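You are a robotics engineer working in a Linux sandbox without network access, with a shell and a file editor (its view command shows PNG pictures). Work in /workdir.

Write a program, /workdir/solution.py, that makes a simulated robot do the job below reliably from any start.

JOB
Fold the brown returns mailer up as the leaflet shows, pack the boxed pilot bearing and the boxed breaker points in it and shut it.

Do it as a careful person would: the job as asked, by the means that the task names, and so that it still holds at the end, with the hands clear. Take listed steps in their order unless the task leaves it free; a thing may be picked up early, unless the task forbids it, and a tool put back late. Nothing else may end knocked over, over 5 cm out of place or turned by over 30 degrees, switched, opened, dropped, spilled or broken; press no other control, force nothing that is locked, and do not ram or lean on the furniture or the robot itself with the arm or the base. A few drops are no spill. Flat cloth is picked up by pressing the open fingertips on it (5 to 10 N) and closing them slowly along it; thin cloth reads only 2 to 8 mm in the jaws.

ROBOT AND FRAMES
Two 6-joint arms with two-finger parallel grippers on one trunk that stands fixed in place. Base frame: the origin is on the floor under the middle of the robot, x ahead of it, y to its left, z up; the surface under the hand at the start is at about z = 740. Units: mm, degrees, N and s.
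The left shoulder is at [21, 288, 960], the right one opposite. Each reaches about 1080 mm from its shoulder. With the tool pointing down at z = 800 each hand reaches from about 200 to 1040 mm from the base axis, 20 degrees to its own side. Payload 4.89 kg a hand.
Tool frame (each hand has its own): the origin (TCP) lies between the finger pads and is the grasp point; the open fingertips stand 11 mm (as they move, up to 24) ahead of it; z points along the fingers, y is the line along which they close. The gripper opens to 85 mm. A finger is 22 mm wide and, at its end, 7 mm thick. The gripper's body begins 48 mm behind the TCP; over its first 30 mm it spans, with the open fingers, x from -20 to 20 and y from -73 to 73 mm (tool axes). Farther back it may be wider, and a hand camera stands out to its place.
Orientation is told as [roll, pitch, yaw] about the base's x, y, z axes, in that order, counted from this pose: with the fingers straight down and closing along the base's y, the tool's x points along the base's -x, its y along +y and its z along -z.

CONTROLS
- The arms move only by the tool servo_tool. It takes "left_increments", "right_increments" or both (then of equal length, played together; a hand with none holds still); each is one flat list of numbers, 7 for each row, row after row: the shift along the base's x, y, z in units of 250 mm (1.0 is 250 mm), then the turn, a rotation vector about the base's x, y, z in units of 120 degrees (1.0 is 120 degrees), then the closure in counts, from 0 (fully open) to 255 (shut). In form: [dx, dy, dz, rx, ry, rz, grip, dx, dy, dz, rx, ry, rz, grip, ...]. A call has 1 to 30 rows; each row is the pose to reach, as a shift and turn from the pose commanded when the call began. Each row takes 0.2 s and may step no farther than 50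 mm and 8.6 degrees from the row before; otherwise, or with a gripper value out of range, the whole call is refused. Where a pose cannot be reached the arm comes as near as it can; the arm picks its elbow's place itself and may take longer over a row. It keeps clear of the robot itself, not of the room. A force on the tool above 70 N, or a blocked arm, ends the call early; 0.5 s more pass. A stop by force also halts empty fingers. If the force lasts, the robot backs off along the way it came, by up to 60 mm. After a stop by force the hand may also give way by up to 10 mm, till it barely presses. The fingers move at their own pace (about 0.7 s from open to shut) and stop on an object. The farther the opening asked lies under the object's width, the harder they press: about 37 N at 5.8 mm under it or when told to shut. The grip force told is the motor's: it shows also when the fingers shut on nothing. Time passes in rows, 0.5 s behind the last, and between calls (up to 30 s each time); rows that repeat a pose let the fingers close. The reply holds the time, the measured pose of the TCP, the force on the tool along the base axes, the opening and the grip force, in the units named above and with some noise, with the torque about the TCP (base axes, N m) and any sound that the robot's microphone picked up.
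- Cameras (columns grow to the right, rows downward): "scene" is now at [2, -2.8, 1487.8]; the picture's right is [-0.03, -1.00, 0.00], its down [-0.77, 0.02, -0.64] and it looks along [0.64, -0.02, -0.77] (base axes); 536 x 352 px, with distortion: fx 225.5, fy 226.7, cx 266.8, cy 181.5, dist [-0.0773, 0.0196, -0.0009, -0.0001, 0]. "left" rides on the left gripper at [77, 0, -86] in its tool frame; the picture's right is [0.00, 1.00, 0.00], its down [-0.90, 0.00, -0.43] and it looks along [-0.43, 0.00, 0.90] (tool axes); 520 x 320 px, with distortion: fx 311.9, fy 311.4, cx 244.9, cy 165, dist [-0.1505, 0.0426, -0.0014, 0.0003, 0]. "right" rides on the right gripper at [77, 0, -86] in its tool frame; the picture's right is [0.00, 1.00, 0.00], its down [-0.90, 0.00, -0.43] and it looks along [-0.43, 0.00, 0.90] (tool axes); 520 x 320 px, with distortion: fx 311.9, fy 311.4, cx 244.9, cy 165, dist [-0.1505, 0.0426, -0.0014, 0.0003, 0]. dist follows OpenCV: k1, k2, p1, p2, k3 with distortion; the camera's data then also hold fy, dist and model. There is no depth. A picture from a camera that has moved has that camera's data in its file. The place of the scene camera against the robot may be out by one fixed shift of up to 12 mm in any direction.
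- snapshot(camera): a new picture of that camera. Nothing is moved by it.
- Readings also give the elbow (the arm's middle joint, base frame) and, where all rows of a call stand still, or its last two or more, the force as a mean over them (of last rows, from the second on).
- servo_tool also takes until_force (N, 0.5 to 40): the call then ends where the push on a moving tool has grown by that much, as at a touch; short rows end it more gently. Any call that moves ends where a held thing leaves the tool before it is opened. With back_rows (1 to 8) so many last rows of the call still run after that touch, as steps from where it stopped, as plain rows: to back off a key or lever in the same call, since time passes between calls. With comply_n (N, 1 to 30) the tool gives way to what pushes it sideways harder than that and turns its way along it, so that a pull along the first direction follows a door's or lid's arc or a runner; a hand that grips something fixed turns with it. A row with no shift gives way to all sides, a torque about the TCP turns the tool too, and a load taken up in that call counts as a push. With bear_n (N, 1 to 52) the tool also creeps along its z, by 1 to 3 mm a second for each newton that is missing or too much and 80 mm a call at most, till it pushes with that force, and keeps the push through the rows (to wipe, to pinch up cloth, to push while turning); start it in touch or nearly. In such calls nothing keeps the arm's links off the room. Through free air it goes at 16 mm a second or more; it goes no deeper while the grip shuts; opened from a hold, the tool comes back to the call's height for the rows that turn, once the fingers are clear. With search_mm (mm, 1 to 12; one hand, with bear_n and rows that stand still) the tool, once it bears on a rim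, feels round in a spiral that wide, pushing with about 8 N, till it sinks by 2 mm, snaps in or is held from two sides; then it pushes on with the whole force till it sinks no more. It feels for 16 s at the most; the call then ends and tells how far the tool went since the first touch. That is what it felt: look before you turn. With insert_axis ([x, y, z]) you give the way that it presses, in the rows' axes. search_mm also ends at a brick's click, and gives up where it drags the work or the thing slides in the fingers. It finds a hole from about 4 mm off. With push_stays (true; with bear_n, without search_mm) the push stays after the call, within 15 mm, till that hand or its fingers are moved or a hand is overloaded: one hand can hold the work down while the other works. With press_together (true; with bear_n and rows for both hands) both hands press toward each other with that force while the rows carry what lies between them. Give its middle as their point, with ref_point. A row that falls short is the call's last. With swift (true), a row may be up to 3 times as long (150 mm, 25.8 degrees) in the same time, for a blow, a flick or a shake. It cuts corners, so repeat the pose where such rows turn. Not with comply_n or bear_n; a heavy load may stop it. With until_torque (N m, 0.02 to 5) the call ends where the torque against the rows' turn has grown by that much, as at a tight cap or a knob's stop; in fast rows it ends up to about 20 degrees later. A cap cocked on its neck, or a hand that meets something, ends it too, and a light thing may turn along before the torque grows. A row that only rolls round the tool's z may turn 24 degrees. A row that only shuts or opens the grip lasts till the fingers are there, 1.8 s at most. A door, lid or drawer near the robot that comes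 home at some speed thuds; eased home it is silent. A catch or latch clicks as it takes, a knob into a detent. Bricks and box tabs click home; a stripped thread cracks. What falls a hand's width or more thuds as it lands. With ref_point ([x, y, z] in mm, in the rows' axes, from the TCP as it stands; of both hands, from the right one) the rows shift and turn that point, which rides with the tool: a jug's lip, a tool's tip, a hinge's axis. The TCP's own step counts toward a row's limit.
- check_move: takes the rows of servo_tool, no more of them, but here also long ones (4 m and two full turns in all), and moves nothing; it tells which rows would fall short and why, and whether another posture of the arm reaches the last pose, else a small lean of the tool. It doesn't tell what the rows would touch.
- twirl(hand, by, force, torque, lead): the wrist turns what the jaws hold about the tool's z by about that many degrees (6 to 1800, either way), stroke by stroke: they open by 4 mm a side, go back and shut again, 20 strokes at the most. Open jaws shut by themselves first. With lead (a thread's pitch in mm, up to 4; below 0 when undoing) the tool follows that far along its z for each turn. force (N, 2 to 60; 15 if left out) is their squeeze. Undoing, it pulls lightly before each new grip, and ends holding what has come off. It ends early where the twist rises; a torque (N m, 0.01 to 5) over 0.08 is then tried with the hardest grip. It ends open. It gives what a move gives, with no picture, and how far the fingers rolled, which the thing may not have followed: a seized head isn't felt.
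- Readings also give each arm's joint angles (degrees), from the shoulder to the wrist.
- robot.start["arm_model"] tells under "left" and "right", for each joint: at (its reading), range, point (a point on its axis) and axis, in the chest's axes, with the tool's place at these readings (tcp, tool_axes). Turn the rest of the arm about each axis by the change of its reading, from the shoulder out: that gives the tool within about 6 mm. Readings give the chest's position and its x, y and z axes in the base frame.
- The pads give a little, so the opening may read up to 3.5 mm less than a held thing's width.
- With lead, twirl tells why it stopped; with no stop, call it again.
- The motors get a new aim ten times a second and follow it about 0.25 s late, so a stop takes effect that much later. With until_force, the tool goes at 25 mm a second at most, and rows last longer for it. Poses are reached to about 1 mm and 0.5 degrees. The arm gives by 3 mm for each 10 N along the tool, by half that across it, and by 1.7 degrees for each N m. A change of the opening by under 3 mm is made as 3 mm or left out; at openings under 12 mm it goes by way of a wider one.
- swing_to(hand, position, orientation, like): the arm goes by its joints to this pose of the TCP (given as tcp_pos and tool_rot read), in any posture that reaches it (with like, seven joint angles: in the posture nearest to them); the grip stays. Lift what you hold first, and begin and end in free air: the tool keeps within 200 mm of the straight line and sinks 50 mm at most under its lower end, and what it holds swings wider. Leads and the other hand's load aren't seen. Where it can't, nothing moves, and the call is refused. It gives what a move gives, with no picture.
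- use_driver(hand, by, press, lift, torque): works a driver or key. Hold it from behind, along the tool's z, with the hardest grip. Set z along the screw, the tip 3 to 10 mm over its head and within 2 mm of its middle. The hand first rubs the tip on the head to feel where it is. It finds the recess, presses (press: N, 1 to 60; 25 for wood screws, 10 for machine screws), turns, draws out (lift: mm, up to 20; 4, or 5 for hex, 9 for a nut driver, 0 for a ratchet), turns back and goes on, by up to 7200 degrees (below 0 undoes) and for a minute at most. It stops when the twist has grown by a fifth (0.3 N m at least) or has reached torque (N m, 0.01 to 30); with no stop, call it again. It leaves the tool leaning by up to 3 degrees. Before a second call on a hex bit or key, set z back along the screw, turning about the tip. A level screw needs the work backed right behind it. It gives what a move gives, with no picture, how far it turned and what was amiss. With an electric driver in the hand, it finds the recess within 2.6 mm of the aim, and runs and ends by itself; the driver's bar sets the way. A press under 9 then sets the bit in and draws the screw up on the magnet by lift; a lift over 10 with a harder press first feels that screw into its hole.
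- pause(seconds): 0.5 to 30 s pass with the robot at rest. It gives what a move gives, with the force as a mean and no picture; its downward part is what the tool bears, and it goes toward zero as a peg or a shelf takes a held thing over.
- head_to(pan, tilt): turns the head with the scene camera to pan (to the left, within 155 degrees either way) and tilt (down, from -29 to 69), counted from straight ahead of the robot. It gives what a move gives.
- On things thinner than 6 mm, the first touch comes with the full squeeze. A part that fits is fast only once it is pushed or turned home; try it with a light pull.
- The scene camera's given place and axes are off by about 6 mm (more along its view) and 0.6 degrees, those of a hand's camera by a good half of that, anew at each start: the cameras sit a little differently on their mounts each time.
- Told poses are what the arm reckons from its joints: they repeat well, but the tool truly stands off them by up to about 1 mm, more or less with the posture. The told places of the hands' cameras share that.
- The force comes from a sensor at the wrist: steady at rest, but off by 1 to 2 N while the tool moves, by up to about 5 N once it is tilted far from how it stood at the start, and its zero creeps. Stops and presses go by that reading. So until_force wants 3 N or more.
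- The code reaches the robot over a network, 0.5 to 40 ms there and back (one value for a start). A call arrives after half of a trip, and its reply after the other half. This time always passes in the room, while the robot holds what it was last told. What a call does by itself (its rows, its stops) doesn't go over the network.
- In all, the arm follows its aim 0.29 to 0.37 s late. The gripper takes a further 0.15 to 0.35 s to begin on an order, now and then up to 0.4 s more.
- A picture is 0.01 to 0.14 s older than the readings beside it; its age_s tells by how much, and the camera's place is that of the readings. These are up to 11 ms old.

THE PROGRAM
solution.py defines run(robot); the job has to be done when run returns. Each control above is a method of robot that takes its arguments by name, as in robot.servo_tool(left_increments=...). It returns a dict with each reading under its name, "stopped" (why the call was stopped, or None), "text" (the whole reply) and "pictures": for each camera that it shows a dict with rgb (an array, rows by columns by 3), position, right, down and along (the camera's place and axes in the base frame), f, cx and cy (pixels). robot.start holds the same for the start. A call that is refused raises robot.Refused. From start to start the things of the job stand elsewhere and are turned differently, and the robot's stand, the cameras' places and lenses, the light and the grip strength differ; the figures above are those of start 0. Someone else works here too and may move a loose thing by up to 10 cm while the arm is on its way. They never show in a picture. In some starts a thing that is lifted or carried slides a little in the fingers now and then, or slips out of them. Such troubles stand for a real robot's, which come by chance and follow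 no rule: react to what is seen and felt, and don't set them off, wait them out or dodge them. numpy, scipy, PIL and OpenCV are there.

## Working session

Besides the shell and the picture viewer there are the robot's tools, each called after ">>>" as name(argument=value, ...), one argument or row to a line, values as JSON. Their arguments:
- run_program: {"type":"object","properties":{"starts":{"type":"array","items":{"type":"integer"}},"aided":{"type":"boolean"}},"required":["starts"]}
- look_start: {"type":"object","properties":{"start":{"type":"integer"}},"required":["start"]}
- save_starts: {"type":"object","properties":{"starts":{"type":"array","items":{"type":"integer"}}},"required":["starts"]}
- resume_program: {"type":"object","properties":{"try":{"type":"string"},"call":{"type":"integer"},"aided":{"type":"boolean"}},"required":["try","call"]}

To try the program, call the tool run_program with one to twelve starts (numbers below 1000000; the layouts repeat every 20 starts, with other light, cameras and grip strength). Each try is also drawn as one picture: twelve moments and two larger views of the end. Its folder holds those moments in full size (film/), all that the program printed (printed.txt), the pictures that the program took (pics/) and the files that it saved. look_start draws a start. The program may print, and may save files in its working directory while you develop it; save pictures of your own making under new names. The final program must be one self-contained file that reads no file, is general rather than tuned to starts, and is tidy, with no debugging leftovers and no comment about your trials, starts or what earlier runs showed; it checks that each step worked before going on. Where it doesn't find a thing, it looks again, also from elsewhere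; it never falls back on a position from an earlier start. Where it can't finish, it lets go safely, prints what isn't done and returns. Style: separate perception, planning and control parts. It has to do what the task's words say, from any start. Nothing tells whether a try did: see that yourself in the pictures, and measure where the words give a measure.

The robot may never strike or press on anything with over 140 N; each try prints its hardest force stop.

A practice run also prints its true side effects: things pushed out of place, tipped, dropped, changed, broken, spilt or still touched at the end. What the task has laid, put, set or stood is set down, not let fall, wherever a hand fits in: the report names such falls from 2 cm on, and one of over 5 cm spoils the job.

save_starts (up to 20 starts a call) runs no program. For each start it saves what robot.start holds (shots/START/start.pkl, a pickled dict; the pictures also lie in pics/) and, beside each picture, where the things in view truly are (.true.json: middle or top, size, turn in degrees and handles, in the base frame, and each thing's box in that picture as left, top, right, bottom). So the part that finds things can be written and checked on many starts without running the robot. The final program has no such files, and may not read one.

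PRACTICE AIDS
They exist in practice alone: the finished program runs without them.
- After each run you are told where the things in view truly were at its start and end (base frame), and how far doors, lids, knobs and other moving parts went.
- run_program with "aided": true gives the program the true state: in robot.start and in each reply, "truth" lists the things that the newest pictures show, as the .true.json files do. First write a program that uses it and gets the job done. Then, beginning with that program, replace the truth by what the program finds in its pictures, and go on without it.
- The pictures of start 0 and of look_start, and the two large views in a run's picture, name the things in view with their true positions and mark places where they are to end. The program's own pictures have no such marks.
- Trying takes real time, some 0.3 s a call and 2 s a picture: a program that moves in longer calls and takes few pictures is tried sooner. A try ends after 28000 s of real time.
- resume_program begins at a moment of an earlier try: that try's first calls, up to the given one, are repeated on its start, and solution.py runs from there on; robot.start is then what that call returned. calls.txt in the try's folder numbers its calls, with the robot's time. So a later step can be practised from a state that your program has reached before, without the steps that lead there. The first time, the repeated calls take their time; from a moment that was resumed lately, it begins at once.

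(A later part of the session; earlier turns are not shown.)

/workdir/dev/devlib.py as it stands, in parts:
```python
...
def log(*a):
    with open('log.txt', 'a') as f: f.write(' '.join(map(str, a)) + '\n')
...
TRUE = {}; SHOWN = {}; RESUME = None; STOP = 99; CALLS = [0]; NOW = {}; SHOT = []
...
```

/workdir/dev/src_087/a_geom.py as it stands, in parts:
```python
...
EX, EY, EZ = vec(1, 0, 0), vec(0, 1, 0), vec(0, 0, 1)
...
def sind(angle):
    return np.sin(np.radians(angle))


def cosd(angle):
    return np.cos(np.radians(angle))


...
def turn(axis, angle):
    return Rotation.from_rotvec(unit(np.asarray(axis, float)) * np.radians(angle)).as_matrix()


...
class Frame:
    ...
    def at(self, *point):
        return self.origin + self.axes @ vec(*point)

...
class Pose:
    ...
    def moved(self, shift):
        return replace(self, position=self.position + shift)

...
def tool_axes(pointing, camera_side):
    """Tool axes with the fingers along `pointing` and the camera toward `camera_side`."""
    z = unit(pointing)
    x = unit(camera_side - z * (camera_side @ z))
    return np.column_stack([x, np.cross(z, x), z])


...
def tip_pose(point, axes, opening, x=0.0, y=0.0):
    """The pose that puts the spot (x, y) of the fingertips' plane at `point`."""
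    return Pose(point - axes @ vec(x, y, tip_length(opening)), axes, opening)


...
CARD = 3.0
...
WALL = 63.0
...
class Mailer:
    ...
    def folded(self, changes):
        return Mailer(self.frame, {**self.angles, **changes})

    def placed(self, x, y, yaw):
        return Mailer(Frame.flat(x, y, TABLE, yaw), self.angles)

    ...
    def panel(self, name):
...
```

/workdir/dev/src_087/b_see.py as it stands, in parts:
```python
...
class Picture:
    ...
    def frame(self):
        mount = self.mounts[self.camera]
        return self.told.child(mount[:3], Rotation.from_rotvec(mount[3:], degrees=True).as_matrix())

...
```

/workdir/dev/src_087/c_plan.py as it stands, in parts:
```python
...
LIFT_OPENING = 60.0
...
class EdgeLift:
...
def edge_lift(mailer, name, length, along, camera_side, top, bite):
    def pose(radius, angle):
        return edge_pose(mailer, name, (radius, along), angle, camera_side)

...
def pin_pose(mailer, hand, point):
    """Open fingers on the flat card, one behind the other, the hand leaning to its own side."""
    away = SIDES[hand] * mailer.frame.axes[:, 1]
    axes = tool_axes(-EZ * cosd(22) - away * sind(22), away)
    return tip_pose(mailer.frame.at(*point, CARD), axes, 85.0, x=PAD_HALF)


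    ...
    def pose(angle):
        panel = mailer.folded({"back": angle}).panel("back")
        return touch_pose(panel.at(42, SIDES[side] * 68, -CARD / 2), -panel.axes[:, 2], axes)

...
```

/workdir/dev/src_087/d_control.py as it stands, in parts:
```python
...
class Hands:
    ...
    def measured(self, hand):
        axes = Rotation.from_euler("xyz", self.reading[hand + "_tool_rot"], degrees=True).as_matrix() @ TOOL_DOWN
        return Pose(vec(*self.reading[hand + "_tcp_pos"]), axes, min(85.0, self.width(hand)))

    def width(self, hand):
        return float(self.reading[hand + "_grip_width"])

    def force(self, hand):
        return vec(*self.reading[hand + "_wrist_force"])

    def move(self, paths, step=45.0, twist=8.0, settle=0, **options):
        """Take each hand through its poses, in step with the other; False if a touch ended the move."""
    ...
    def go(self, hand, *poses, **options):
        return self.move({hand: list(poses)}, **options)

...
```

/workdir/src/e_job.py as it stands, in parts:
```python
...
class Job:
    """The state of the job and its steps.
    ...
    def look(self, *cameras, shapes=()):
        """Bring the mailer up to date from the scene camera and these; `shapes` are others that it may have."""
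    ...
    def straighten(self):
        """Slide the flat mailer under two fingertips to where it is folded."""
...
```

>>> run_program(
  starts=[247,153,172,143],
  aided=true,
)

```text
start 247: the program ran to its end; ended at 195 s after 140 calls; force stops 0; side effects: none; picture: runs/089_start247/film.png
truly, at the start (base frame, mm): brown returns mailer middle [607.0, 46.0, 741.0], turned -78.0 degrees; boxed pilot bearing middle [665.0, 317.0, 749.0], turned 128.0 degrees; brown returns mailer inside top [611.0, 47.0, 743.0], turned -78.0 degrees; boxed breaker points middle [635.0, -292.0, 749.0], turned -62.0 degrees; brown returns mailer left inner wall middle [568.0, 231.0, 741.0], turned to -0.0 degrees (shut 90.0, open 0.0); brown returns mailer left wall top middle [575.0, 198.0, 741.0], turned to -0.0 degrees (shut 90.0, open 0.0); brown returns mailer left outer wall middle [582.0, 164.0, 741.0], turned to -0.0 degrees (shut 90.0, open 0.0); brown returns mailer left back ear middle [665.0, 168.0, 741.0], turned to 0.0 degrees (shut 90.0, open 0.0); brown returns mailer left front ear middle [505.0, 135.0, 741.0], turned to -0.0 degrees (shut 90.0, open 0.0); brown returns mailer left lid wing middle [747.0, 178.0, 741.0], turned to 0.0 degrees (shut 90.0, open 0.0); brown returns mailer right inner wall middle [645.0, -138.0, 741.0], turned to -0.0 degrees (shut 90.0, open 0.0); brown returns mailer right wall top middle [638.0, -105.0, 741.0], turned to -0.0 degrees (shut 90.0, open 0.0); brown returns mailer right front ear middle [549.0, -75.0, 741.0], turned to -0.0 degrees (shut 90.0, open 0.0); brown returns mailer right outer wall middle [631.0, -71.0, 741.0], turned to -0.0 degrees (shut 90.0, open 0.0); brown returns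 mailer back wall middle [688.0, 63.0, 741.0], turned to -0.0 degrees (shut 90.0, open 0.0); brown returns mailer front wall middle [526.0, 30.0, 741.0], turned to 0.0 degrees (shut 90.0, open 0.0)
truly, at the end (base frame, mm): brown returns mailer middle [621.0, 3.0, 742.0], turned -85.0 degrees; boxed pilot bearing middle [665.0, 317.0, 749.0], turned 128.0 degrees; brown returns mailer inside top [624.0, 4.0, 743.0], turned -85.0 degrees; brown returns mailer front wall middle [538.0, -4.0, 742.0], turned to 0.0 degrees (shut 90.0, open 0.0); brown returns mailer back wall middle [703.0, 11.0, 742.0], turned to 0.0 degrees (shut 90.0, open 0.0); brown returns mailer right front ear middle [549.0, -111.0, 742.0], turned to 0.0 degrees (shut 90.0, open 0.0); brown returns mailer left outer wall middle [610.0, 123.0, 742.0], turned to 0.3 degrees (shut 90.0, open 0.0); brown returns mailer left back ear middle [692.0, 118.0, 742.0], turned to 0.1 degrees (shut 90.0, open 0.0); brown returns mailer left front ear middle [530.0, 103.0, 742.0], turned to 0.1 degrees (shut 90.0, open 0.0); brown returns mailer right outer wall middle [631.0, -116.0, 742.0], turned to 0.3 degrees (shut 90.0, open 0.0); brown returns mailer left wall top middle [607.0, 157.0, 742.0], turned to 0.5 degrees (shut 90.0, open 0.0); brown returns mailer right back ear middle [711.0, -97.0, 742.0], turned to 0.0 degrees (shut 90.0, open 0.0); brown returns mailer lid middle [784.0, 18.0, 742.0], turned to -0.0 degrees (shut 90.0, open 0.0); brown returns mailer left inner wall middle [604.0, 191.0, 742.0], turned to -0.0 degrees (shut 90.0, open 0.0); brown returns mailer left lid wing middle [775.0, 118.0, 742.0], turned to 0.0 degrees (shut 90.0, open 0.0); brown returns mailer right inner wall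 middle [637.0, -185.0, 742.0], turned to -0.0 degrees (shut 90.0, open 0.0)
truly, parts that move: brown returns mailer left inner wall turns from 90 (shut) to 0 (open) degrees: -0 at the start, -0 to -0 on the way, -0 at the end; brown returns mailer left wall top turns from 90 (shut) to 0 (open) degrees: -0 at the start, -0 to 0.6 on the way, 0.5 at the end; brown returns mailer left outer wall turns from 90 (shut) to 0 (open) degrees: -0 at the start, -0 to 0.4 on the way, 0.3 at the end; brown returns mailer left back ear turns from 90 (shut) to 0 (open) degrees: 0 at the start, 0 to 0.1 on the way, 0.1 at the end; brown returns mailer left front ear turns from 90 (shut) to 0 (open) degrees: -0 at the start, -0 to 0.1 on the way, 0.1 at the end; brown returns mailer left lid wing turns from 90 (shut) to 0 (open) degrees: 0 at the start, 0 to 0 on the way, 0 at the end; brown returns mailer right inner wall turns from 90 (shut) to 0 (open) degrees: -0 at the start, -0 to -0 on the way, -0 at the end; brown returns mailer right wall top turns from 90 (shut) to 0 (open) degrees: -0 at the start, -0 to 0.6 on the way, 0.5 at the end
The mailer is folded, packed and shut.

start 153: the program ran to its end; ended at 221 s after 162 calls; force stops 0; side effects: none; picture: runs/089_start153/film.png
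truly, at the start (base frame, mm): brown returns mailer middle [524.0, -52.0, 741.0], turned -113.0 degrees; boxed pilot bearing middle [629.0, 281.0, 749.0], turned 53.0 degrees; brown returns mailer inside top [528.0, -54.0, 743.0], turned -113.0 degrees; boxed breaker points middle [570.0, -309.0, 749.0], turned -2.0 degrees; brown returns mailer right lid wing middle [637.0, -208.0, 741.0], turned to 0.0 degrees (shut 90.0, open 0.0); brown returns mailer right back ear middle [558.0, -183.0, 741.0], turned to 0.0 degrees (shut 90.0, open 0.0); brown returns mailer left inner wall middle [597.0, 122.0, 741.0], turned to -0.0 degrees (shut 90.0, open 0.0); brown returns mailer left front ear middle [490.0, 78.0, 741.0], turned to -0.0 degrees (shut 90.0, open 0.0); brown returns mailer left wall top middle [584.0, 90.0, 741.0], turned to -0.0 degrees (shut 90.0, open 0.0); brown returns mailer right inner wall middle [451.0, -226.0, 741.0], turned to -0.0 degrees (shut 90.0, open 0.0); brown returns mailer left outer wall middle [570.0, 58.0, 741.0], turned to -0.0 degrees (shut 90.0, open 0.0); brown returns mailer right wall top middle [464.0, -195.0, 741.0], turned to -0.0 degrees (shut 90.0, open 0.0); brown returns mailer tuck flap middle [747.0, -146.0, 741.0], turned to -0.0 degrees (shut 90.0, open 0.0); brown returns mailer lid middle [676.0, -116.0, 741.0], turned to -0.0 degrees (shut 90.0, open 0.0); brown returns mailer right outer wall middle [478.0, -163.0, 741.0], turned to -0.0 degrees (shut 90.0, open 0.0); brown returns mailer back wall middle [601.0, -85.0, 741.0], turned to -0.0 degrees (shut 90.0, open 0.0)
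truly, at the end (base frame, mm): brown returns mailer middle [569.0, -2.0, 742.0], turned -91.0 degrees; boxed pilot bearing middle [680.0, 304.0, 749.0], turned 52.0 degrees; brown returns mailer inside top [573.0, -2.0, 743.0], turned -91.0 degrees; boxed breaker points middle [681.0, -309.0, 749.0], turned -2.0 degrees; brown returns mailer front wall middle [487.0, 0.0, 742.0], turned to 0.0 degrees (shut 90.0, open 0.0); brown returns mailer back wall middle [653.0, -3.0, 742.0], turned to 0.0 degrees (shut 90.0, open 0.0); brown returns mailer right front ear middle [486.0, -107.0, 742.0], turned to 0.3 degrees (shut 90.0, open 0.0); brown returns mailer left outer wall middle [572.0, 118.0, 742.0], turned to 0.3 degrees (shut 90.0, open 0.0); brown returns mailer left back ear middle [653.0, 104.0, 742.0], turned to 0.1 degrees (shut 90.0, open 0.0); brown returns mailer left front ear middle [490.0, 108.0, 742.0], turned to 0.0 degrees (shut 90.0, open 0.0); brown returns mailer right outer wall middle [567.0, -121.0, 742.0], turned to 0.3 degrees (shut 90.0, open 0.0); brown returns mailer left wall top middle [572.0, 153.0, 742.0], turned to 0.4 degrees (shut 90.0, open 0.0); brown returns mailer right back ear middle [649.0, -111.0, 742.0], turned to 0.3 degrees (shut 90.0, open 0.0); brown returns mailer lid middle [734.0, -5.0, 742.0], turned to -0.0 degrees (shut 90.0, open 0.0); brown returns mailer left inner wall middle [573.0, 187.0, 742.0], turned to -0.0 degrees (shut 90.0, open 0.0); brown returns mailer left lid wing middle [736.0, 95.0, 742.0], turned to 0.0 degrees (shut 90.0, open 0.0)
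truly, parts that move: brown returns mailer right lid wing turns from 90 (shut) to 0 (open) degrees: 0 at the start, 0 to 0 on the way, 0 at the end; brown returns mailer right back ear turns from 90 (shut) to 0 (open) degrees: 0 at the start, 0 to 0.3 on the way, 0.3 at the end; brown returns mailer left inner wall turns from 90 (shut) to 0 (open) degrees: -0 at the start, -0 to -0 on the way, -0 at the end; brown returns mailer left front ear turns from 90 (shut) to 0 (open) degrees: -0 at the start, -0 to -0 on the way, 0 at the end; brown returns mailer left wall top turns from 90 (shut) to 0 (open) degrees: -0 at the start, -0 to 0.5 on the way, 0.4 at the end; brown returns mailer right inner wall turns from 90 (shut) to 0 (open) degrees: -0 at the start, -0 to -0 on the way, -0 at the end; brown returns mailer left outer wall turns from 90 (shut) to 0 (open) degrees: -0 at the start, -0 to 0.4 on the way, 0.3 at the end; brown returns mailer right wall top turns from 90 (shut) to 0 (open) degrees: -0 at the start, -0 to 0.9 on the way, 0.9 at the end
The mailer is folded, packed and shut.

start 172: the program ran to its end; ended at 211 s after 145 calls; force stops 0; side effects: none; picture: runs/089_start172/film.png
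truly, at the start (base frame, mm): brown returns mailer middle [690.0, -28.0, 741.0], turned -60.0 degrees; boxed pilot bearing middle [730.0, 228.0, 749.0], turned 158.0 degrees; brown returns mailer inside top [693.0, -26.0, 743.0], turned -60.0 degrees; boxed breaker points middle [724.0, -306.0, 749.0], turned 77.0 degrees; brown returns mailer left back ear middle [706.0, 105.0, 741.0], turned to 0.0 degrees (shut 90.0, open 0.0); brown returns mailer left lid wing middle [782.0, 140.0, 741.0], turned to 0.0 degrees (shut 90.0, open 0.0); brown returns mailer left inner wall middle [595.0, 135.0, 741.0], turned to -0.0 degrees (shut 90.0, open 0.0); brown returns mailer left wall top middle [612.0, 106.0, 741.0], turned to -0.0 degrees (shut 90.0, open 0.0); brown returns mailer left outer wall middle [630.0, 75.0, 741.0], turned to -0.0 degrees (shut 90.0, open 0.0); brown returns mailer back wall middle [762.0, 13.0, 741.0], turned to -0.0 degrees (shut 90.0, open 0.0); brown returns mailer lid middle [832.0, 54.0, 741.0], turned to -0.0 degrees (shut 90.0, open 0.0); brown returns mailer right front ear middle [673.0, -162.0, 741.0], turned to -0.0 degrees (shut 90.0, open 0.0); brown returns mailer left front ear middle [565.0, 24.0, 741.0], turned to -0.0 degrees (shut 90.0, open 0.0); brown returns mailer tuck flap middle [899.0, 93.0, 741.0], turned to -0.0 degrees (shut 90.0, open 0.0); brown returns mailer front wall middle [618.0, -70.0, 741.0], turned to 0.0 degrees (shut 90.0, open 0.0); brown returns mailer right wall top middle [767.0, -163.0, 741.0], turned to -0.0 degrees (shut 90.0, open 0.0)
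truly, at the end (base frame, mm): brown returns mailer middle [620.0, -6.0, 742.0], turned -85.0 degrees; boxed pilot bearing middle [732.0, 304.0, 749.0], turned 158.0 degrees; brown returns mailer inside top [623.0, -5.0, 743.0], turned -85.0 degrees; boxed breaker points middle [724.0, -306.0, 749.0], turned 77.0 degrees; brown returns mailer front wall middle [537.0, -13.0, 742.0], turned to 0.0 degrees (shut 90.0, open 0.0); brown returns mailer back wall middle [702.0, 2.0, 742.0], turned to 0.0 degrees (shut 90.0, open 0.0); brown returns mailer right front ear middle [549.0, -120.0, 742.0], turned to 0.1 degrees (shut 90.0, open 0.0); brown returns mailer left outer wall middle [608.0, 114.0, 742.0], turned to 0.5 degrees (shut 90.0, open 0.0); brown returns mailer left back ear middle [691.0, 109.0, 742.0], turned to 0.1 degrees (shut 90.0, open 0.0); brown returns mailer left front ear middle [528.0, 94.0, 742.0], turned to 0.0 degrees (shut 90.0, open 0.0); brown returns mailer right outer wall middle [631.0, -125.0, 742.0], turned to 0.2 degrees (shut 90.0, open 0.0); brown returns mailer left wall top middle [605.0, 149.0, 742.0], turned to 0.3 degrees (shut 90.0, open 0.0); brown returns mailer right back ear middle [711.0, -105.0, 742.0], turned to 0.1 degrees (shut 90.0, open 0.0); brown returns mailer lid middle [783.0, 10.0, 742.0], turned to -0.0 degrees (shut 90.0, open 0.0); brown returns mailer left inner wall middle [602.0, 182.0, 742.0], turned to -0.1 degrees (shut 90.0, open 0.0); brown returns mailer left lid wing middle [774.0, 109.0, 742.0], turned to 0.1 degrees (shut 90.0, open 0.0)
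truly, parts that move: brown returns mailer left back ear turns from 90 (shut) to 0 (open) degrees: 0 at the start, 0 to 0.1 on the way, 0.1 at the end; brown returns mailer left lid wing turns from 90 (shut) to 0 (open) degrees: 0 at the start, 0 to 0.1 on the way, 0.1 at the end; brown returns mailer left inner wall turns from 90 (shut) to 0 (open) degrees: -0 at the start, -0.1 to -0 on the way, -0.1 at the end; brown returns mailer left wall top turns from 90 (shut) to 0 (open) degrees: -0 at the start, -0 to 0.6 on the way, 0.3 at the end; brown returns mailer left outer wall turns from 90 (shut) to 0 (open) degrees: -0 at the start, -0 to 0.9 on the way, 0.5 at the end; brown returns mailer back wall turns from 90 (shut) to 0 (open) degrees: -0 at the start, -0 to 0.1 on the way, 0 at the end; brown returns mailer lid turns from 90 (shut) to 0 (open) degrees: -0 at the start, -0 to -0 on the way, -0 at the end; brown returns mailer right front ear turns from 90 (shut) to 0 (open) degrees: -0 at the start, -0 to 0.1 on the way, 0.1 at the end
The mailer is folded, packed and shut.

start 143: the program ran to its end; ended at 225 s after 165 calls; force stops 0; side effects: none; picture: runs/089_start143/film.png
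truly, at the start (base frame, mm): brown returns mailer middle [626.0, 154.0, 741.0], turned -73.0 degrees; boxed pilot bearing middle [664.0, 433.0, 749.0], turned -121.0 degrees; brown returns mailer inside top [630.0, 155.0, 743.0], turned -73.0 degrees; boxed breaker points middle [645.0, -235.0, 749.0], turned 106.0 degrees; brown returns mailer left inner wall middle [571.0, 334.0, 741.0], turned to -0.0 degrees (shut 90.0, open 0.0); brown returns mailer left wall top middle [581.0, 302.0, 741.0], turned to -0.0 degrees (shut 90.0, open 0.0); brown returns mailer left outer wall middle [591.0, 269.0, 741.0], turned to -0.0 degrees (shut 90.0, open 0.0); brown returns mailer left back ear middle [673.0, 281.0, 741.0], turned to 0.0 degrees (shut 90.0, open 0.0); brown returns mailer left front ear middle [517.0, 233.0, 741.0], turned to -0.0 degrees (shut 90.0, open 0.0); brown returns mailer left lid wing middle [754.0, 298.0, 741.0], turned to 0.0 degrees (shut 90.0, open 0.0); brown returns mailer back wall middle [706.0, 178.0, 741.0], turned to -0.0 degrees (shut 90.0, open 0.0); brown returns mailer front wall middle [547.0, 130.0, 741.0], turned to 0.0 degrees (shut 90.0, open 0.0); brown returns mailer lid middle [783.0, 202.0, 741.0], turned to -0.0 degrees (shut 90.0, open 0.0); brown returns mailer right inner wall middle [681.0, -27.0, 741.0], turned to -0.0 degrees (shut 90.0, open 0.0); brown returns mailer right front ear middle [579.0, 27.0, 741.0], turned to -0.0 degrees (shut 90.0, open 0.0); brown returns mailer right wall top middle [671.0, 6.0, 741.0], turned to -0.0 degrees (shut 90.0, open 0.0)
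truly, at the end (base frame, mm): brown returns mailer middle [624.0, -1.0, 742.0], turned -85.0 degrees; brown returns mailer inside top [628.0, -1.0, 743.0], turned -85.0 degrees; brown returns mailer front wall middle [542.0, -8.0, 742.0], turned to 0.0 degrees (shut 90.0, open 0.0); brown returns mailer back wall middle [707.0, 6.0, 742.0], turned to 0.0 degrees (shut 90.0, open 0.0); brown returns mailer right front ear middle [552.0, -115.0, 742.0], turned to 0.0 degrees (shut 90.0, open 0.0); brown returns mailer left outer wall middle [614.0, 119.0, 742.0], turned to 0.6 degrees (shut 90.0, open 0.0); brown returns mailer left back ear middle [696.0, 113.0, 742.0], turned to 0.1 degrees (shut 90.0, open 0.0); brown returns mailer left front ear middle [534.0, 99.0, 742.0], turned to 0.1 degrees (shut 90.0, open 0.0); brown returns mailer right outer wall middle [635.0, -121.0, 742.0], turned to 0.3 degrees (shut 90.0, open 0.0); brown returns mailer left wall top middle [611.0, 153.0, 742.0], turned to 0.5 degrees (shut 90.0, open 0.0); brown returns mailer right back ear middle [715.0, -101.0, 742.0], turned to 0.1 degrees (shut 90.0, open 0.0); brown returns mailer lid middle [788.0, 13.0, 742.0], turned to -0.0 degrees (shut 90.0, open 0.0); brown returns mailer left inner wall middle [608.0, 187.0, 743.0], turned to -0.1 degrees (shut 90.0, open 0.0); brown returns mailer left lid wing middle [780.0, 113.0, 742.0], turned to 0.0 degrees (shut 90.0, open 0.0); brown returns mailer right inner wall middle [641.0, -189.0, 742.0], turned to -0.0 degrees (shut 90.0, open 0.0); brown returns mailer right lid wing middle [797.0, -87.0, 742.0], turned to 0.0 degrees (shut 90.0, open 0.0)
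truly, parts that move: brown returns mailer left inner wall turns from 90 (shut) to 0 (open) degrees: -0 at the start, -0.1 to -0 on the way, -0.1 at the end; brown returns mailer left wall top turns from 90 (shut) to 0 (open) degrees: -0 at the start, -0 to 0.8 on the way, 0.5 at the end; brown returns mailer left outer wall turns from 90 (shut) to 0 (open) degrees: -0 at the start, -0 to 0.8 on the way, 0.6 at the end; brown returns mailer left back ear turns from 90 (shut) to 0 (open) degrees: 0 at the start, 0 to 0.1 on the way, 0.1 at the end; brown returns mailer left front ear turns from 90 (shut) to 0 (open) degrees: -0 at the start, -0 to 0.1 on the way, 0.1 at the end; brown returns mailer left lid wing turns from 90 (shut) to 0 (open) degrees: 0 at the start, 0 to 0 on the way, 0 at the end; brown returns mailer back wall turns from 90 (shut) to 0 (open) degrees: -0 at the start, -0 to -0 on the way, 0 at the end; brown returns mailer front wall turns from 90 (shut) to 0 (open) degrees: 0 at the start, 0 to 12.5 on the way, 0 at the end
The mailer is folded, packed and shut.
```

```bash
cd /workdir && cp dev/final_087.py solution.py; for s in 247 153 172 143; do echo == $s; grep "^T " runs/089_start$s/log.txt | tr -s ' '; done
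```

```text
== 247
T slope 0.5 lean0 4 back 0 push 6 got 5.3 fz 2 | angle 0.0 end [-1. 0. 1.] left [-4. 2. 31.] -> [-3. 1. 31.] creep 0.0
T slope 1.0 lean0 4 back 0 push 6 got 6.2 fz 2 | angle 0.0 end [-1. 0. -0.] left [-6. 2. 32.] -> [-4. 2. 31.] creep 1.0
T slope 0.5 lean0 4 back 5 push 6 got 5.7 fz 1 | angle 0.0 end [-0. 1. 0.] left [ 1. 4. 31.] -> [ 1. 3. 31.] creep 0.0
T slope 1.0 lean0 4 back 5 push 6 got 5.8 fz 1 | angle 0.2 end [-1. 0. 0.] left [ 0. 4. 31.] -> [ 0. 4. 30.] creep 0.0
T slope 1.0 lean0 10 back 5 push 6 got 5.6 fz 4 | angle 0.0 end [-1. 1. 0.] left [ 1. 4. 31.] -> [ 1. 4. 30.] creep 0.0
T slope 0.5 lean0 10 back 5 push 6 got 5.7 fz 3 | angle 0.0 end [-0. 0. 1.] left [ 1. 1. 30.] -> [ 1. 1. 30.] creep 0.0
T slope 0.5 lean0 4 back 0 push 8 got 8.0 fz 1 | angle 0.0 end [-1. 0. 0.] left [-6. 2. 32.] -> [-4. 2. 31.] creep 1.0
T slope 1.0 lean0 4 back 0 push 8 got 8.4 fz 2 | angle 11.5 end [-7. -1. -1.] left [-6. 2. 32.] -> [-3. 2. 31.] creep 1.0
T slope 0.5 lean0 4 back 5 push 8 got 8.8 fz 3 | angle 12.0 end [-9. 1. -2.] left [ 0. 4. 30.] -> [ 1. 3. 29.] creep 0.0
T slope 1.0 lean0 4 back 5 push 8 got 7.5 fz 2 | angle 0.0 end [-0. 1. 0.] left [ 1. 1. 30.] -> [ 2. 1. 30.] creep 0.0
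T slope 1.0 lean0 10 back 5 push 8 got 8.7 fz 2 | angle 0.0 end [-0. 1. -0.] left [ 1. 1. 30.] -> [ 0. 1. 30.] creep 0.0
T slope 0.5 lean0 10 back 5 push 8 got 8.4 fz 4 | angle 11.4 end [-8. 1. -1.] left [ 1. 0. 30.] -> [ 1. 0. 30.] creep 0.0
T slope 0.5 lean0 4 back 0 push 11 got 10.7 fz 3 | angle 12.4 end [-10. -1. -2.] left [-6. 2. 31.] -> [-1. 2. 30.] creep 2.0
T slope 1.0 lean0 4 back 0 push 11 got 11.1 fz 3 | angle 12.5 end [-9. -0. -2.] left [-6. 2. 30.] -> [-0. 2. 29.] creep 2.0
T slope 0.5 lean0 4 back 5 push 11 got 10.6 fz 2 | angle 0.0 end [-0. 1. 0.] left [ 1. 3. 30.] -> [ 1. 3. 30.] creep 0.0
T slope 1.0 lean0 4 back 5 push 11 got 11.3 fz 3 | angle 0.0 end [-0. 1. -0.] left [ 0. 3. 30.] -> [ 1. 3. 29.] creep 0.0
T slope 1.0 lean0 10 back 5 push 11 got 11.7 fz 2 | angle 11.7 end [-8. -2. -1.] left [ 1. 4. 30.] -> [ 1. 4. 30.] creep 1.0
T slope 0.5 lean0 10 back 5 push 11 got 10.9 fz 4 | angle 12.0 end [-9. -2. -2.] left [ 1. 1. 30.] -> [ 2. 1. 29.] creep 0.0
== 153
T slope 0.5 lean0 4 back 0 push 6 got 5.4 fz 1 | angle 0.1 end [ 0. -0. -0.] left [-6. 1. 31.] -> [-5. 1. 31.] creep 0.0
T slope 1.0 lean0 4 back 0 push 6 got 6.6 fz 0 | angle 0.2 end [ 1. -0. -0.] left [-7. 1. 30.] -> [-4. 1. 31.] creep 0.0
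T slope 0.5 lean0 4 back 5 push 6 got 6.6 fz 1 | angle 0.0 end [ 0. -0. 0.] left [ 1. -0. 29.] -> [ 0. -0. 28.] creep 0.0
T slope 1.0 lean0 4 back 5 push 6 got 6.6 fz 2 | angle 0.0 end [ 0. -1. -1.] left [ 0. -0. 29.] -> [-1. 0. 31.] creep 0.0
T slope 1.0 lean0 10 back 5 push 6 got 6.0 fz 3 | angle 0.0 end [ 1. -1. -0.] left [-2. 1. 30.] -> [-2. 1. 30.] creep 0.0
T slope 0.5 lean0 10 back 5 push 6 got 5.4 fz 2 | angle 0.5 end [ 1. -1. -1.] left [-0. -0. 29.] -> [-0. -0. 30.] creep 0.0
T slope 0.5 lean0 4 back 0 push 8 got 7.9 fz 1 | angle 0.0 end [ 1. -0. -0.] left [-6. 1. 31.] -> [-4. 1. 31.] creep 1.0
T slope 1.0 lean0 4 back 0 push 8 got 8.3 fz 3 | angle 0.0 end [ 1. -0. -0.] left [-6. 1. 31.] -> [-3. 1. 30.] creep 1.0
T slope 0.5 lean0 4 back 5 push 8 got 7.6 fz 2 | angle 11.8 end [-6. -0. -2.] left [ 1. -1. 29.] -> [ 1. -1. 28.] creep 0.0
T slope 1.0 lean0 4 back 5 push 8 got 7.7 fz 2 | angle 0.0 end [ 1. -1. -1.] left [ 1. -1. 30.] -> [ 1. -1. 29.] creep 0.0
T slope 1.0 lean0 10 back 5 push 8 got 8.1 fz 4 | angle 11.8 end [-6. 1. -2.] left [ 1. -0. 29.] -> [ 1. -1. 29.] creep 0.0
T slope 0.5 lean0 10 back 5 push 8 got 8.4 fz 4 | angle 11.4 end [-6. 0. -1.] left [ 0. -0. 30.] -> [ 1. -0. 29.] creep 0.0
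T slope 0.5 lean0 4 back 0 push 11 got 10.4 fz 2 | angle 11.9 end [-7. -3. -2.] left [-7. 1. 32.] -> [-2. 0. 30.] creep 2.0
T slope 1.0 lean0 4 back 0 push 11 got 10.7 fz 3 | angle 11.4 end [-5. -1. -2.] left [-4. 0. 31.] -> [-1. 1. 30.] creep 1.0
T slope 0.5 lean0 4 back 5 push 11 got 11.0 fz 2 | angle 12.2 end [-7. -2. -2.] left [ 0. -0. 29.] -> [ 0. -1. 29.] creep 0.0
T slope 1.0 lean0 4 back 5 push 11 got 11.3 fz 3 | angle 11.6 end [-8. -3. -3.] left [ 1. 0. 29.] -> [ 1. -0. 29.] creep 1.0
T slope 1.0 lean0 10 back 5 push 11 got 11.0 fz 2 | angle 12.0 end [-7. 0. -1.] left [ 0. -0. 29.] -> [ 1. -0. 29.] creep 1.0
T slope 0.5 lean0 10 back 5 push 11 got 11.1 fz 4 | angle 11.3 end [-8. -2. -1.] left [ 1. -0. 29.] -> [ 1. -0. 29.] creep 0.0
== 172
T slope 0.5 lean0 4 back 0 push 6 got 6.1 fz 2 | angle 0.0 end [-0. -0. 0.] left [-6. 1. 31.] -> [-5. 1. 30.] creep 0.0
T slope 1.0 lean0 4 back 0 push 6 got 5.2 fz 0 | angle 0.0 end [-0. -1. 1.] left [-5. 1. 31.] -> [-5. 1. 32.] creep 0.0
T slope 0.5 lean0 4 back 5 push 6 got 5.7 fz 0 | angle 0.4 end [-1. 0. 0.] left [ 2. 1. 30.] -> [ 2. 0. 30.] creep 0.0
T slope 1.0 lean0 4 back 5 push 6 got 5.3 fz -0 | angle 0.0 end [-1. -0. 1.] left [ 2. 0. 30.] -> [ 2. 1. 30.] creep 0.0
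T slope 1.0 lean0 10 back 5 push 6 got 6.2 fz 2 | angle 0.0 end [-0. -1. 1.] left [ 2. -2. 30.] -> [ 2. -2. 30.] creep 1.0
T slope 0.5 lean0 10 back 5 push 6 got 6.6 fz 2 | angle 0.0 end [0. 0. 0.] left [ 2. -2. 30.] -> [ 2. -2. 30.] creep 0.0
T slope 0.5 lean0 4 back 0 push 8 got 2.0 fz 4 | angle 0.0 end [ 0. -0. 0.] left [-5. -2. 31.] -> [-4. -1. 30.] creep 0.0
T slope 1.0 lean0 4 back 0 push 8 got 3.2 fz 5 | angle 0.0 end [-0. -0. 1.] left [-5. -1. 31.] -> [-5. -1. 32.] creep 0.0
T slope 0.5 lean0 4 back 5 push 8 got 8.4 fz 0 | angle 11.9 end [-6. -0. -2.] left [ 1. 1. 31.] -> [ 2. 1. 30.] creep 0.0
T slope 1.0 lean0 4 back 5 push 8 got 7.5 fz 0 | angle 0.0 end [-0. -0. 0.] left [ 2. 1. 30.] -> [ 1. 1. 30.] creep 0.0
T slope 1.0 lean0 10 back 5 push 8 got 8.3 fz 2 | angle 0.0 end [-0. -0. 1.] left [ 2. -2. 30.] -> [ 2. -2. 30.] creep 0.0
T slope 0.5 lean0 10 back 5 push 8 got 8.5 fz 2 | angle 11.6 end [-6. -1. -1.] left [ 1. -2. 30.] -> [ 2. -2. 30.] creep 0.0
T slope 0.5 lean0 4 back 0 push 11 got 11.3 fz 2 | angle 12.3 end [-9. -3. -1.] left [-5. 2. 31.] -> [-1. 2. 30.] creep 2.0
T slope 1.0 lean0 4 back 0 push 11 got 10.9 fz 2 | angle 11.8 end [-7. -1. -1.] left [-3. -2. 30.] -> [-1. 1. 30.] creep 2.0
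T slope 0.5 lean0 4 back 5 push 11 got 11.3 fz 2 | angle 12.9 end [-9. -4. -2.] left [ 2. -2. 30.] -> [ 3. -2. 29.] creep 0.0
T slope 1.0 lean0 4 back 5 push 11 got 10.3 fz 2 | angle 12.1 end [-8. -1. -1.] left [ 2. 1. 30.] -> [ 2. 1. 30.] creep 0.0
T slope 1.0 lean0 10 back 5 push 11 got 10.9 fz 3 | angle 12.2 end [-8. -1. -1.] left [ 2. 0. 30.] -> [ 2. 0. 30.] creep 1.0
T slope 0.5 lean0 10 back 5 push 11 got 10.2 fz 3 | angle 11.9 end [-10. -1. -1.] left [ 2. -2. 29.] -> [ 2. -2. 29.] creep 1.0
== 143
T slope 0.5 lean0 4 back 0 push 6 got 5.2 fz 2 | angle 0.0 end [ 0. -0. -1.] left [-6. 3. 30.] -> [-5. 3. 30.] creep 1.0
T slope 1.0 lean0 4 back 0 push 6 got 5.8 fz 0 | angle 0.0 end [ 0. -0. -2.] left [-7. 2. 30.] -> [-3. 3. 29.] creep 1.0
T slope 0.5 lean0 4 back 5 push 6 got 4.4 fz 1 | angle 0.0 end [-0. -0. -1.] left [ 1. 1. 29.] -> [ 1. 2. 29.] creep 0.0
T slope 1.0 lean0 4 back 5 push 6 got 6.0 fz 1 | angle 0.0 end [ 0. -0. -1.] left [ 1. 1. 29.] -> [ 1. 1. 28.] creep 0.0
T slope 1.0 lean0 10 back 5 push 6 got 5.8 fz 2 | angle 0.2 end [-0. -0. -2.] left [ 1. 1. 28.] -> [ 0. 1. 28.] creep 0.0
T slope 0.5 lean0 10 back 5 push 6 got 5.6 fz 1 | angle 0.3 end [ 0. 0. -2.] left [ 0. 4. 29.] -> [ 0. 4. 29.] creep 0.0
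T slope 0.5 lean0 4 back 0 push 8 got 7.9 fz 1 | angle 12.1 end [-6. -1. -3.] left [-7. 3. 30.] -> [-4. 2. 29.] creep 0.0
T slope 1.0 lean0 4 back 0 push 8 got 8.8 fz 3 | angle 11.3 end [-5. 1. -3.] left [-6. 2. 30.] -> [-2. 2. 29.] creep 1.0
T slope 0.5 lean0 4 back 5 push 8 got 8.2 fz 1 | angle 0.0 end [ 0. 0. -1.] left [ 1. 2. 28.] -> [ 1. 2. 28.] creep 0.0
T slope 1.0 lean0 4 back 5 push 8 got 7.3 fz 1 | angle 0.0 end [ 0. -0. -1.] left [-1. 4. 28.] -> [ 0. 4. 28.] creep 0.0
T slope 1.0 lean0 10 back 5 push 8 got 8.3 fz 2 | angle 11.1 end [-6. -1. -3.] left [-1. 5. 29.] -> [-0. 4. 29.] creep 0.0
T slope 0.5 lean0 10 back 5 push 8 got 8.8 fz 2 | angle 11.2 end [-6. 0. -3.] left [ 1. 1. 29.] -> [ 2. 1. 28.] creep 0.0
T slope 0.5 lean0 4 back 0 push 11 got 11.7 fz 2 | angle 12.4 end [-7. -2. -3.] left [-7. 2. 30.] -> [-2. 3. 28.] creep 2.0
T slope 1.0 lean0 4 back 0 push 11 got 11.1 fz 1 | angle 12.1 end [-7. -1. -3.] left [-7. 2. 30.] -> [-2. 3. 29.] creep 2.0
T slope 0.5 lean0 4 back 5 push 11 got 11.1 fz 2 | angle 12.5 end [-9. -2. -2.] left [ 0. 2. 28.] -> [ 2. 3. 27.] creep 0.0
T slope 1.0 lean0 4 back 5 push 11 got 11.8 fz 1 | angle 11.9 end [-8. -1. -3.] left [ 0. 2. 28.] -> [ 2. 1. 28.] creep 1.0
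T slope 1.0 lean0 10 back 5 push 11 got 11.7 fz 2 | angle 11.8 end [-8. 1. -3.] left [ 0. 2. 28.] -> [ 1. 2. 27.] creep 0.0
T slope 0.5 lean0 10 back 5 push 11 got 11.7 fz 1 | angle 12.3 end [-9. -1. -3.] left [ 0. 2. 28.] -> [ 2. 2. 27.] creep 0.0
```

```bash
cd /workdir && cat > dev/x_lift.py <<'EOF'
V = {}
def edge_pose(mailer, name, point, angle, camera_side):
    outward, along, up = mailer.folded({name: 0.0}).panel(name).axes.T
    lean = V['lean0'] + V['slope'] * angle
    axes = tool_axes(-up * cosd(lean) - outward * sind(lean), camera_side * along)
    axes = turn(up, V['yaw']) @ turn(outward, V['roll']) @ axes
    far = np.sign(axes[:, 1] @ outward) * LIFT_OPENING / 2
    return tip_pose(mailer.folded({name: angle}).panel(name).at(*point, -CARD / 2), axes, LIFT_OPENING, y=far)
def true_mailer(J):
    t = TRUE['@brown returns mailer']
    return J.mailer.placed(*t['centre'][:2], t['yaw'] + 90)
RNG = np.random.default_rng(1)
def trial(J, tag, push=11, **v):
    H = J.hands; V.update(dict(lean0=4, slope=0.5, yaw=0, roll=0, down=0, step=9), **v); V['yaw'] += RNG.uniform(-1, 1)
    m = true_mailer(J); pin = pin_pose(m, 'left', (5, 20)); fwd = m.frame.axes[:, 0]; down = -V['down'] * EZ
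    lift = edge_lift(m, 'front', WALL, 30 + RNG.uniform(-3, 3), 1, 15, 8)
    H.move({'left': [pin.moved(8 * EZ)], 'right': [lift.beside.moved(20 * EZ)]})
    H.move({'left': [pin.moved(-15 * EZ - 5 * fwd)], 'right': [lift.beside.moved(down)]}, step=8, settle=2)
    idle = H.force('right'); deeper = (push - 13) / 1.6
    for _ in range(3):
        H.go('right', lift.bite.moved(down - deeper * lift.outward), step=5, settle=2)
        got = (H.force('right') - idle) @ lift.outward
        if abs(got - push) < 1.0: break
        last = deeper; deeper += (push - got) / 1.8
    else: deeper = last
    f = H.force('right'); z = H.measured('right').position[2]; w = H.width('right')
    H.go('right', *[p.moved(-deeper * lift.outward) for p in lift.lift], step=V['step'])
    log('T %-7s %s yaw %+.1f idle fz %.0f got %.1f f %s z %.1f w %.1f deeper %.1f | angle %.1f end %s' % (tag, 'ok  ' if TRUE['front'] > 6 else 'SLIP', V['yaw'], idle[2], got, f.round(0), z, w, deeper, TRUE['front'], H.force('right').round(0)))
    p = H.pose['right']
    H.move({'right': [p.moved(18 * lift.outward), p.moved(18 * lift.outward + 12 * EZ)], 'left': [pin.moved(-15 * EZ - 5 * fwd), pin.moved(8 * EZ)]}, step=9)
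def raise_front(J):
    J.straighten(); H = J.hands; V.update(lean0=4, slope=0.5, yaw=0, roll=0)
    pin = pin_pose(J.mailer, 'left', (5, 20))
    H.move({'left': [pin.moved(60 * EZ), pin.moved(8 * EZ)], 'right': [edge_lift(J.mailer, 'front', WALL, 30, 1, 15, 8).beside.moved(110 * EZ)]})
    J.look('right')
    for _ in range(8):
        trial(J, 'base'); trial(J, 'down2', down=2); trial(J, 'yaw+5', yaw=5); trial(J, 'yaw-5', yaw=-5)
        trial(J, 'lean10', lean0=10); trial(J, 'slow', step=1.5); trial(J, 'lean-2', lean0=-2)
Job.raise_front = raise_front
EOF
python3 dev/build.py dev stop=3 dev/x_lift.py; grep -n -A6 "^def turn" src/a_geom.py
```

```text
46:def turn(axis, angle):
47-    return Rotation.from_rotvec(unit(np.asarray(axis, float)) * np.radians(angle)).as_matrix()
48-
49-
50-def ramp(value, start, end):
51-    """0 up to `start`, 1 from `end` on, linear between."""
52-    return float(np.clip((value - start) / (end - start), 0.0, 1.0))
```

>>> run_program(
  starts=[247,172],
  aided=true,
)

```text
start 247: the program ran to its end; ended at 809 s after 564 calls; force stops 2, the hardest at 70 N; side effects: none; picture: runs/090_start247/film.png
truly, at the start (base frame, mm): brown returns mailer middle [607.0, 46.0, 741.0], turned -78.0 degrees; boxed pilot bearing middle [665.0, 317.0, 749.0], turned 128.0 degrees; brown returns mailer inside top [611.0, 47.0, 743.0], turned -78.0 degrees; boxed breaker points middle [635.0, -292.0, 749.0], turned -62.0 degrees; brown returns mailer left inner wall middle [568.0, 231.0, 741.0], turned to -0.0 degrees (shut 90.0, open 0.0); brown returns mailer left wall top middle [575.0, 198.0, 741.0], turned to -0.0 degrees (shut 90.0, open 0.0); brown returns mailer left outer wall middle [582.0,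 164.0, 741.0], turned to -0.0 degrees (shut 90.0, open 0.0); brown returns mailer left back ear middle [665.0, 168.0, 741.0], turned to 0.0 degrees (shut 90.0, open 0.0); brown returns mailer left front ear middle [505.0, 135.0, 741.0], turned to -0.0 degrees (shut 90.0, open 0.0); brown returns mailer left lid wing middle [747.0, 178.0, 741.0], turned to 0.0 degrees (shut 90.0, open 0.0); brown returns mailer right inner wall middle [645.0, -138.0, 741.0], turned to -0.0 degrees (shut 90.0, open 0.0); brown returns mailer right wall top middle [638.0, -105.0, 741.0], turned to -0.0 degrees (shut 90.0, open 0.0); brown returns mailer right front ear middle [549.0, -75.0, 741.0], turned to -0.0 degrees (shut 90.0, open 0.0); brown returns mailer right outer wall middle [631.0, -71.0, 741.0], turned to -0.0 degrees (shut 90.0, open 0.0); brown returns mailer back wall middle [688.0, 63.0, 741.0], turned to -0.0 degrees (shut 90.0, open 0.0); brown returns mailer front wall middle [526.0, 30.0, 741.0], turned to 0.0 degrees (shut 90.0, open 0.0)
truly, at the end (base frame, mm): brown returns mailer middle [651.0, 6.0, 742.0], turned -75.0 degrees; boxed pilot bearing middle [665.0, 317.0, 749.0], turned 128.0 degrees; brown returns mailer inside top [655.0, 7.0, 743.0], turned -75.0 degrees; boxed breaker points middle [681.0, -306.0, 749.0], turned -62.0 degrees; brown returns mailer front wall middle [571.0, -16.0, 742.0], turned to 0.0 degrees (shut 90.0, open 0.0); brown returns mailer back wall middle [731.0, 27.0, 742.0], turned to 0.0 degrees (shut 90.0, open 0.0); brown returns mailer right front ear middle [600.0, -119.0, 742.0], turned to 0.3 degrees (shut 90.0, open 0.0); brown returns mailer left outer wall middle [620.0, 122.0, 742.0], turned to 0.4 degrees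 (shut 90.0, open 0.0); brown returns mailer left back ear middle [702.0, 131.0, 742.0], turned to 0.5 degrees (shut 90.0, open 0.0); brown returns mailer left front ear middle [544.0, 88.0, 742.0], turned to 1.1 degrees (shut 90.0, open 0.0); brown returns mailer right outer wall middle [682.0, -110.0, 742.0], turned to 0.1 degrees (shut 90.0, open 0.0); brown returns mailer left wall top middle [611.0, 155.0, 742.0], turned to 0.1 degrees (shut 90.0, open 0.0); brown returns mailer right back ear middle [757.0, -77.0, 742.0], turned to 0.3 degrees (shut 90.0, open 0.0); brown returns mailer lid middle [810.0, 48.0, 742.0], turned to -0.0 degrees (shut 90.0, open 0.0); brown returns mailer left inner wall middle [602.0, 188.0, 742.0], turned to -0.1 degrees (shut 90.0, open 0.0); brown returns mailer left lid wing middle [784.0, 145.0, 742.0], turned to 0.2 degrees (shut 90.0, open 0.0)
truly, parts that move: brown returns mailer left inner wall turns from 90 (shut) to 0 (open) degrees: -0 at the start, -0.1 to -0 on the way, -0.1 at the end; brown returns mailer left wall top turns from 90 (shut) to 0 (open) degrees: -0 at the start, -0 to 1.1 on the way, 0.1 at the end; brown returns mailer left outer wall turns from 90 (shut) to 0 (open) degrees: -0 at the start, -0 to 0.9 on the way, 0.4 at the end; brown returns mailer left back ear turns from 90 (shut) to 0 (open) degrees: 0 at the start, 0 to 0.5 on the way, 0.5 at the end; brown returns mailer left front ear turns from 90 (shut) to 0 (open) degrees: -0 at the start, -0 to 1.4 on the way, 1.1 at the end; brown returns mailer left lid wing turns from 90 (shut) to 0 (open) degrees: 0 at the start, 0 to 0.2 on the way, 0.2 at the end; brown returns mailer right inner wall turns from 90 (shut) to 0 (open) degrees: -0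 at the start, -0.1 to -0 on the way, -0.1 at the end; brown returns mailer right wall top turns from 90 (shut) to 0 (open) degrees: -0 at the start, -0.1 to 0.6 on the way, -0.1 at the end
Could not raise the front wall: a move was cut short (stopped in row 6 (left hand): the force on the tool passed its limit at 70 N (the readings are from after the stop); the commanded pose is now the measured one)
Could not raise the front wall: a move was cut short (stopped in row 6 (left hand): the force on the tool passed its limit at 70 N (the readings are from after the stop); the commanded pose is now the measured one)
The mailer is folded, packed and shut.

start 172: the program ran to its end; ended at 591 s after 400 calls; force stops 0; side effects: none; picture: runs/090_start172/film.png
truly, at the start (base frame, mm): brown returns mailer middle [690.0, -28.0, 741.0], turned -60.0 degrees; boxed pilot bearing middle [730.0, 228.0, 749.0], turned 158.0 degrees; brown returns mailer inside top [693.0, -26.0, 743.0], turned -60.0 degrees; boxed breaker points middle [724.0, -306.0, 749.0], turned 77.0 degrees; brown returns mailer left back ear middle [706.0, 105.0, 741.0], turned to 0.0 degrees (shut 90.0, open 0.0); brown returns mailer left lid wing middle [782.0, 140.0, 741.0], turned to 0.0 degrees (shut 90.0, open 0.0); brown returns mailer left inner wall middle [595.0, 135.0, 741.0], turned to -0.0 degrees (shut 90.0, open 0.0); brown returns mailer left wall top middle [612.0, 106.0, 741.0], turned to -0.0 degrees (shut 90.0, open 0.0); brown returns mailer left outer wall middle [630.0, 75.0, 741.0], turned to -0.0 degrees (shut 90.0, open 0.0); brown returns mailer back wall middle [762.0, 13.0, 741.0], turned to -0.0 degrees (shut 90.0, open 0.0); brown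 returns mailer lid middle [832.0, 54.0, 741.0], turned to -0.0 degrees (shut 90.0, open 0.0); brown returns mailer right front ear middle [673.0, -162.0, 741.0], turned to -0.0 degrees (shut 90.0, open 0.0); brown returns mailer left front ear middle [565.0, 24.0, 741.0], turned to -0.0 degrees (shut 90.0, open 0.0); brown returns mailer tuck flap middle [899.0, 93.0, 741.0], turned to -0.0 degrees (shut 90.0, open 0.0); brown returns mailer front wall middle [618.0, -70.0, 741.0], turned to 0.0 degrees (shut 90.0, open 0.0); brown returns mailer right wall top middle [767.0, -163.0, 741.0], turned to -0.0 degrees (shut 90.0, open 0.0)
truly, at the end (base frame, mm): brown returns mailer middle [634.0, -5.0, 742.0], turned -78.0 degrees; boxed pilot bearing middle [731.0, 305.0, 749.0], turned 160.0 degrees; brown returns mailer inside top [638.0, -4.0, 743.0], turned -78.0 degrees; brown returns mailer front wall middle [553.0, -23.0, 742.0], turned to 0.0 degrees (shut 90.0, open 0.0); brown returns mailer back wall middle [715.0, 13.0, 742.0], turned to 0.0 degrees (shut 90.0, open 0.0); brown returns mailer right front ear middle [578.0, -128.0, 742.0], turned to 0.3 degrees (shut 90.0, open 0.0); brown returns mailer left outer wall middle [609.0, 112.0, 742.0], turned to 0.3 degrees (shut 90.0, open 0.0); brown returns mailer left back ear middle [691.0, 118.0, 742.0], turned to 0.3 degrees (shut 90.0, open 0.0); brown returns mailer left front ear middle [532.0, 83.0, 742.0], turned to 0.1 degrees (shut 90.0, open 0.0); brown returns mailer right outer wall middle [660.0, -122.0, 742.0], turned to 0.1 degrees (shut 90.0, open 0.0); brown returns mailer left wall top middle [601.0, 146.0, 742.0], turned to 0.2 degrees (shut 90.0, open 0.0); brown returns mailer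 lid middle [795.0, 30.0, 742.0], turned to -0.0 degrees (shut 90.0, open 0.0); brown returns mailer left inner wall middle [594.0, 179.0, 742.0], turned to -0.1 degrees (shut 90.0, open 0.0); brown returns mailer left lid wing middle [773.0, 128.0, 742.0], turned to 0.0 degrees (shut 90.0, open 0.0); brown returns mailer right lid wing middle [816.0, -68.0, 742.0], turned to 0.0 degrees (shut 90.0, open 0.0); brown returns mailer tuck flap middle [871.0, 47.0, 742.0], turned to -0.0 degrees (shut 90.0, open 0.0)
truly, parts that move: brown returns mailer left back ear turns from 90 (shut) to 0 (open) degrees: 0 at the start, 0 to 0.4 on the way, 0.3 at the end; brown returns mailer left lid wing turns from 90 (shut) to 0 (open) degrees: 0 at the start, 0 to 0 on the way, 0 at the end; brown returns mailer left inner wall turns from 90 (shut) to 0 (open) degrees: -0 at the start, -0.1 to -0 on the way, -0.1 at the end; brown returns mailer left wall top turns from 90 (shut) to 0 (open) degrees: -0 at the start, -0 to 0.6 on the way, 0.2 at the end; brown returns mailer left outer wall turns from 90 (shut) to 0 (open) degrees: -0 at the start, -0 to 0.9 on the way, 0.3 at the end; brown returns mailer back wall turns from 90 (shut) to 0 (open) degrees: -0 at the start, -0 to 0.1 on the way, 0 at the end; brown returns mailer lid turns from 90 (shut) to 0 (open) degrees: -0 at the start, -0.1 to -0 on the way, -0 at the end; brown returns mailer right front ear turns from 90 (shut) to 0 (open) degrees: -0 at the start, -0 to 0.3 on the way, 0.3 at the end
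Could not make room: the part slipped out
The mailer is folded, packed and shut.
```

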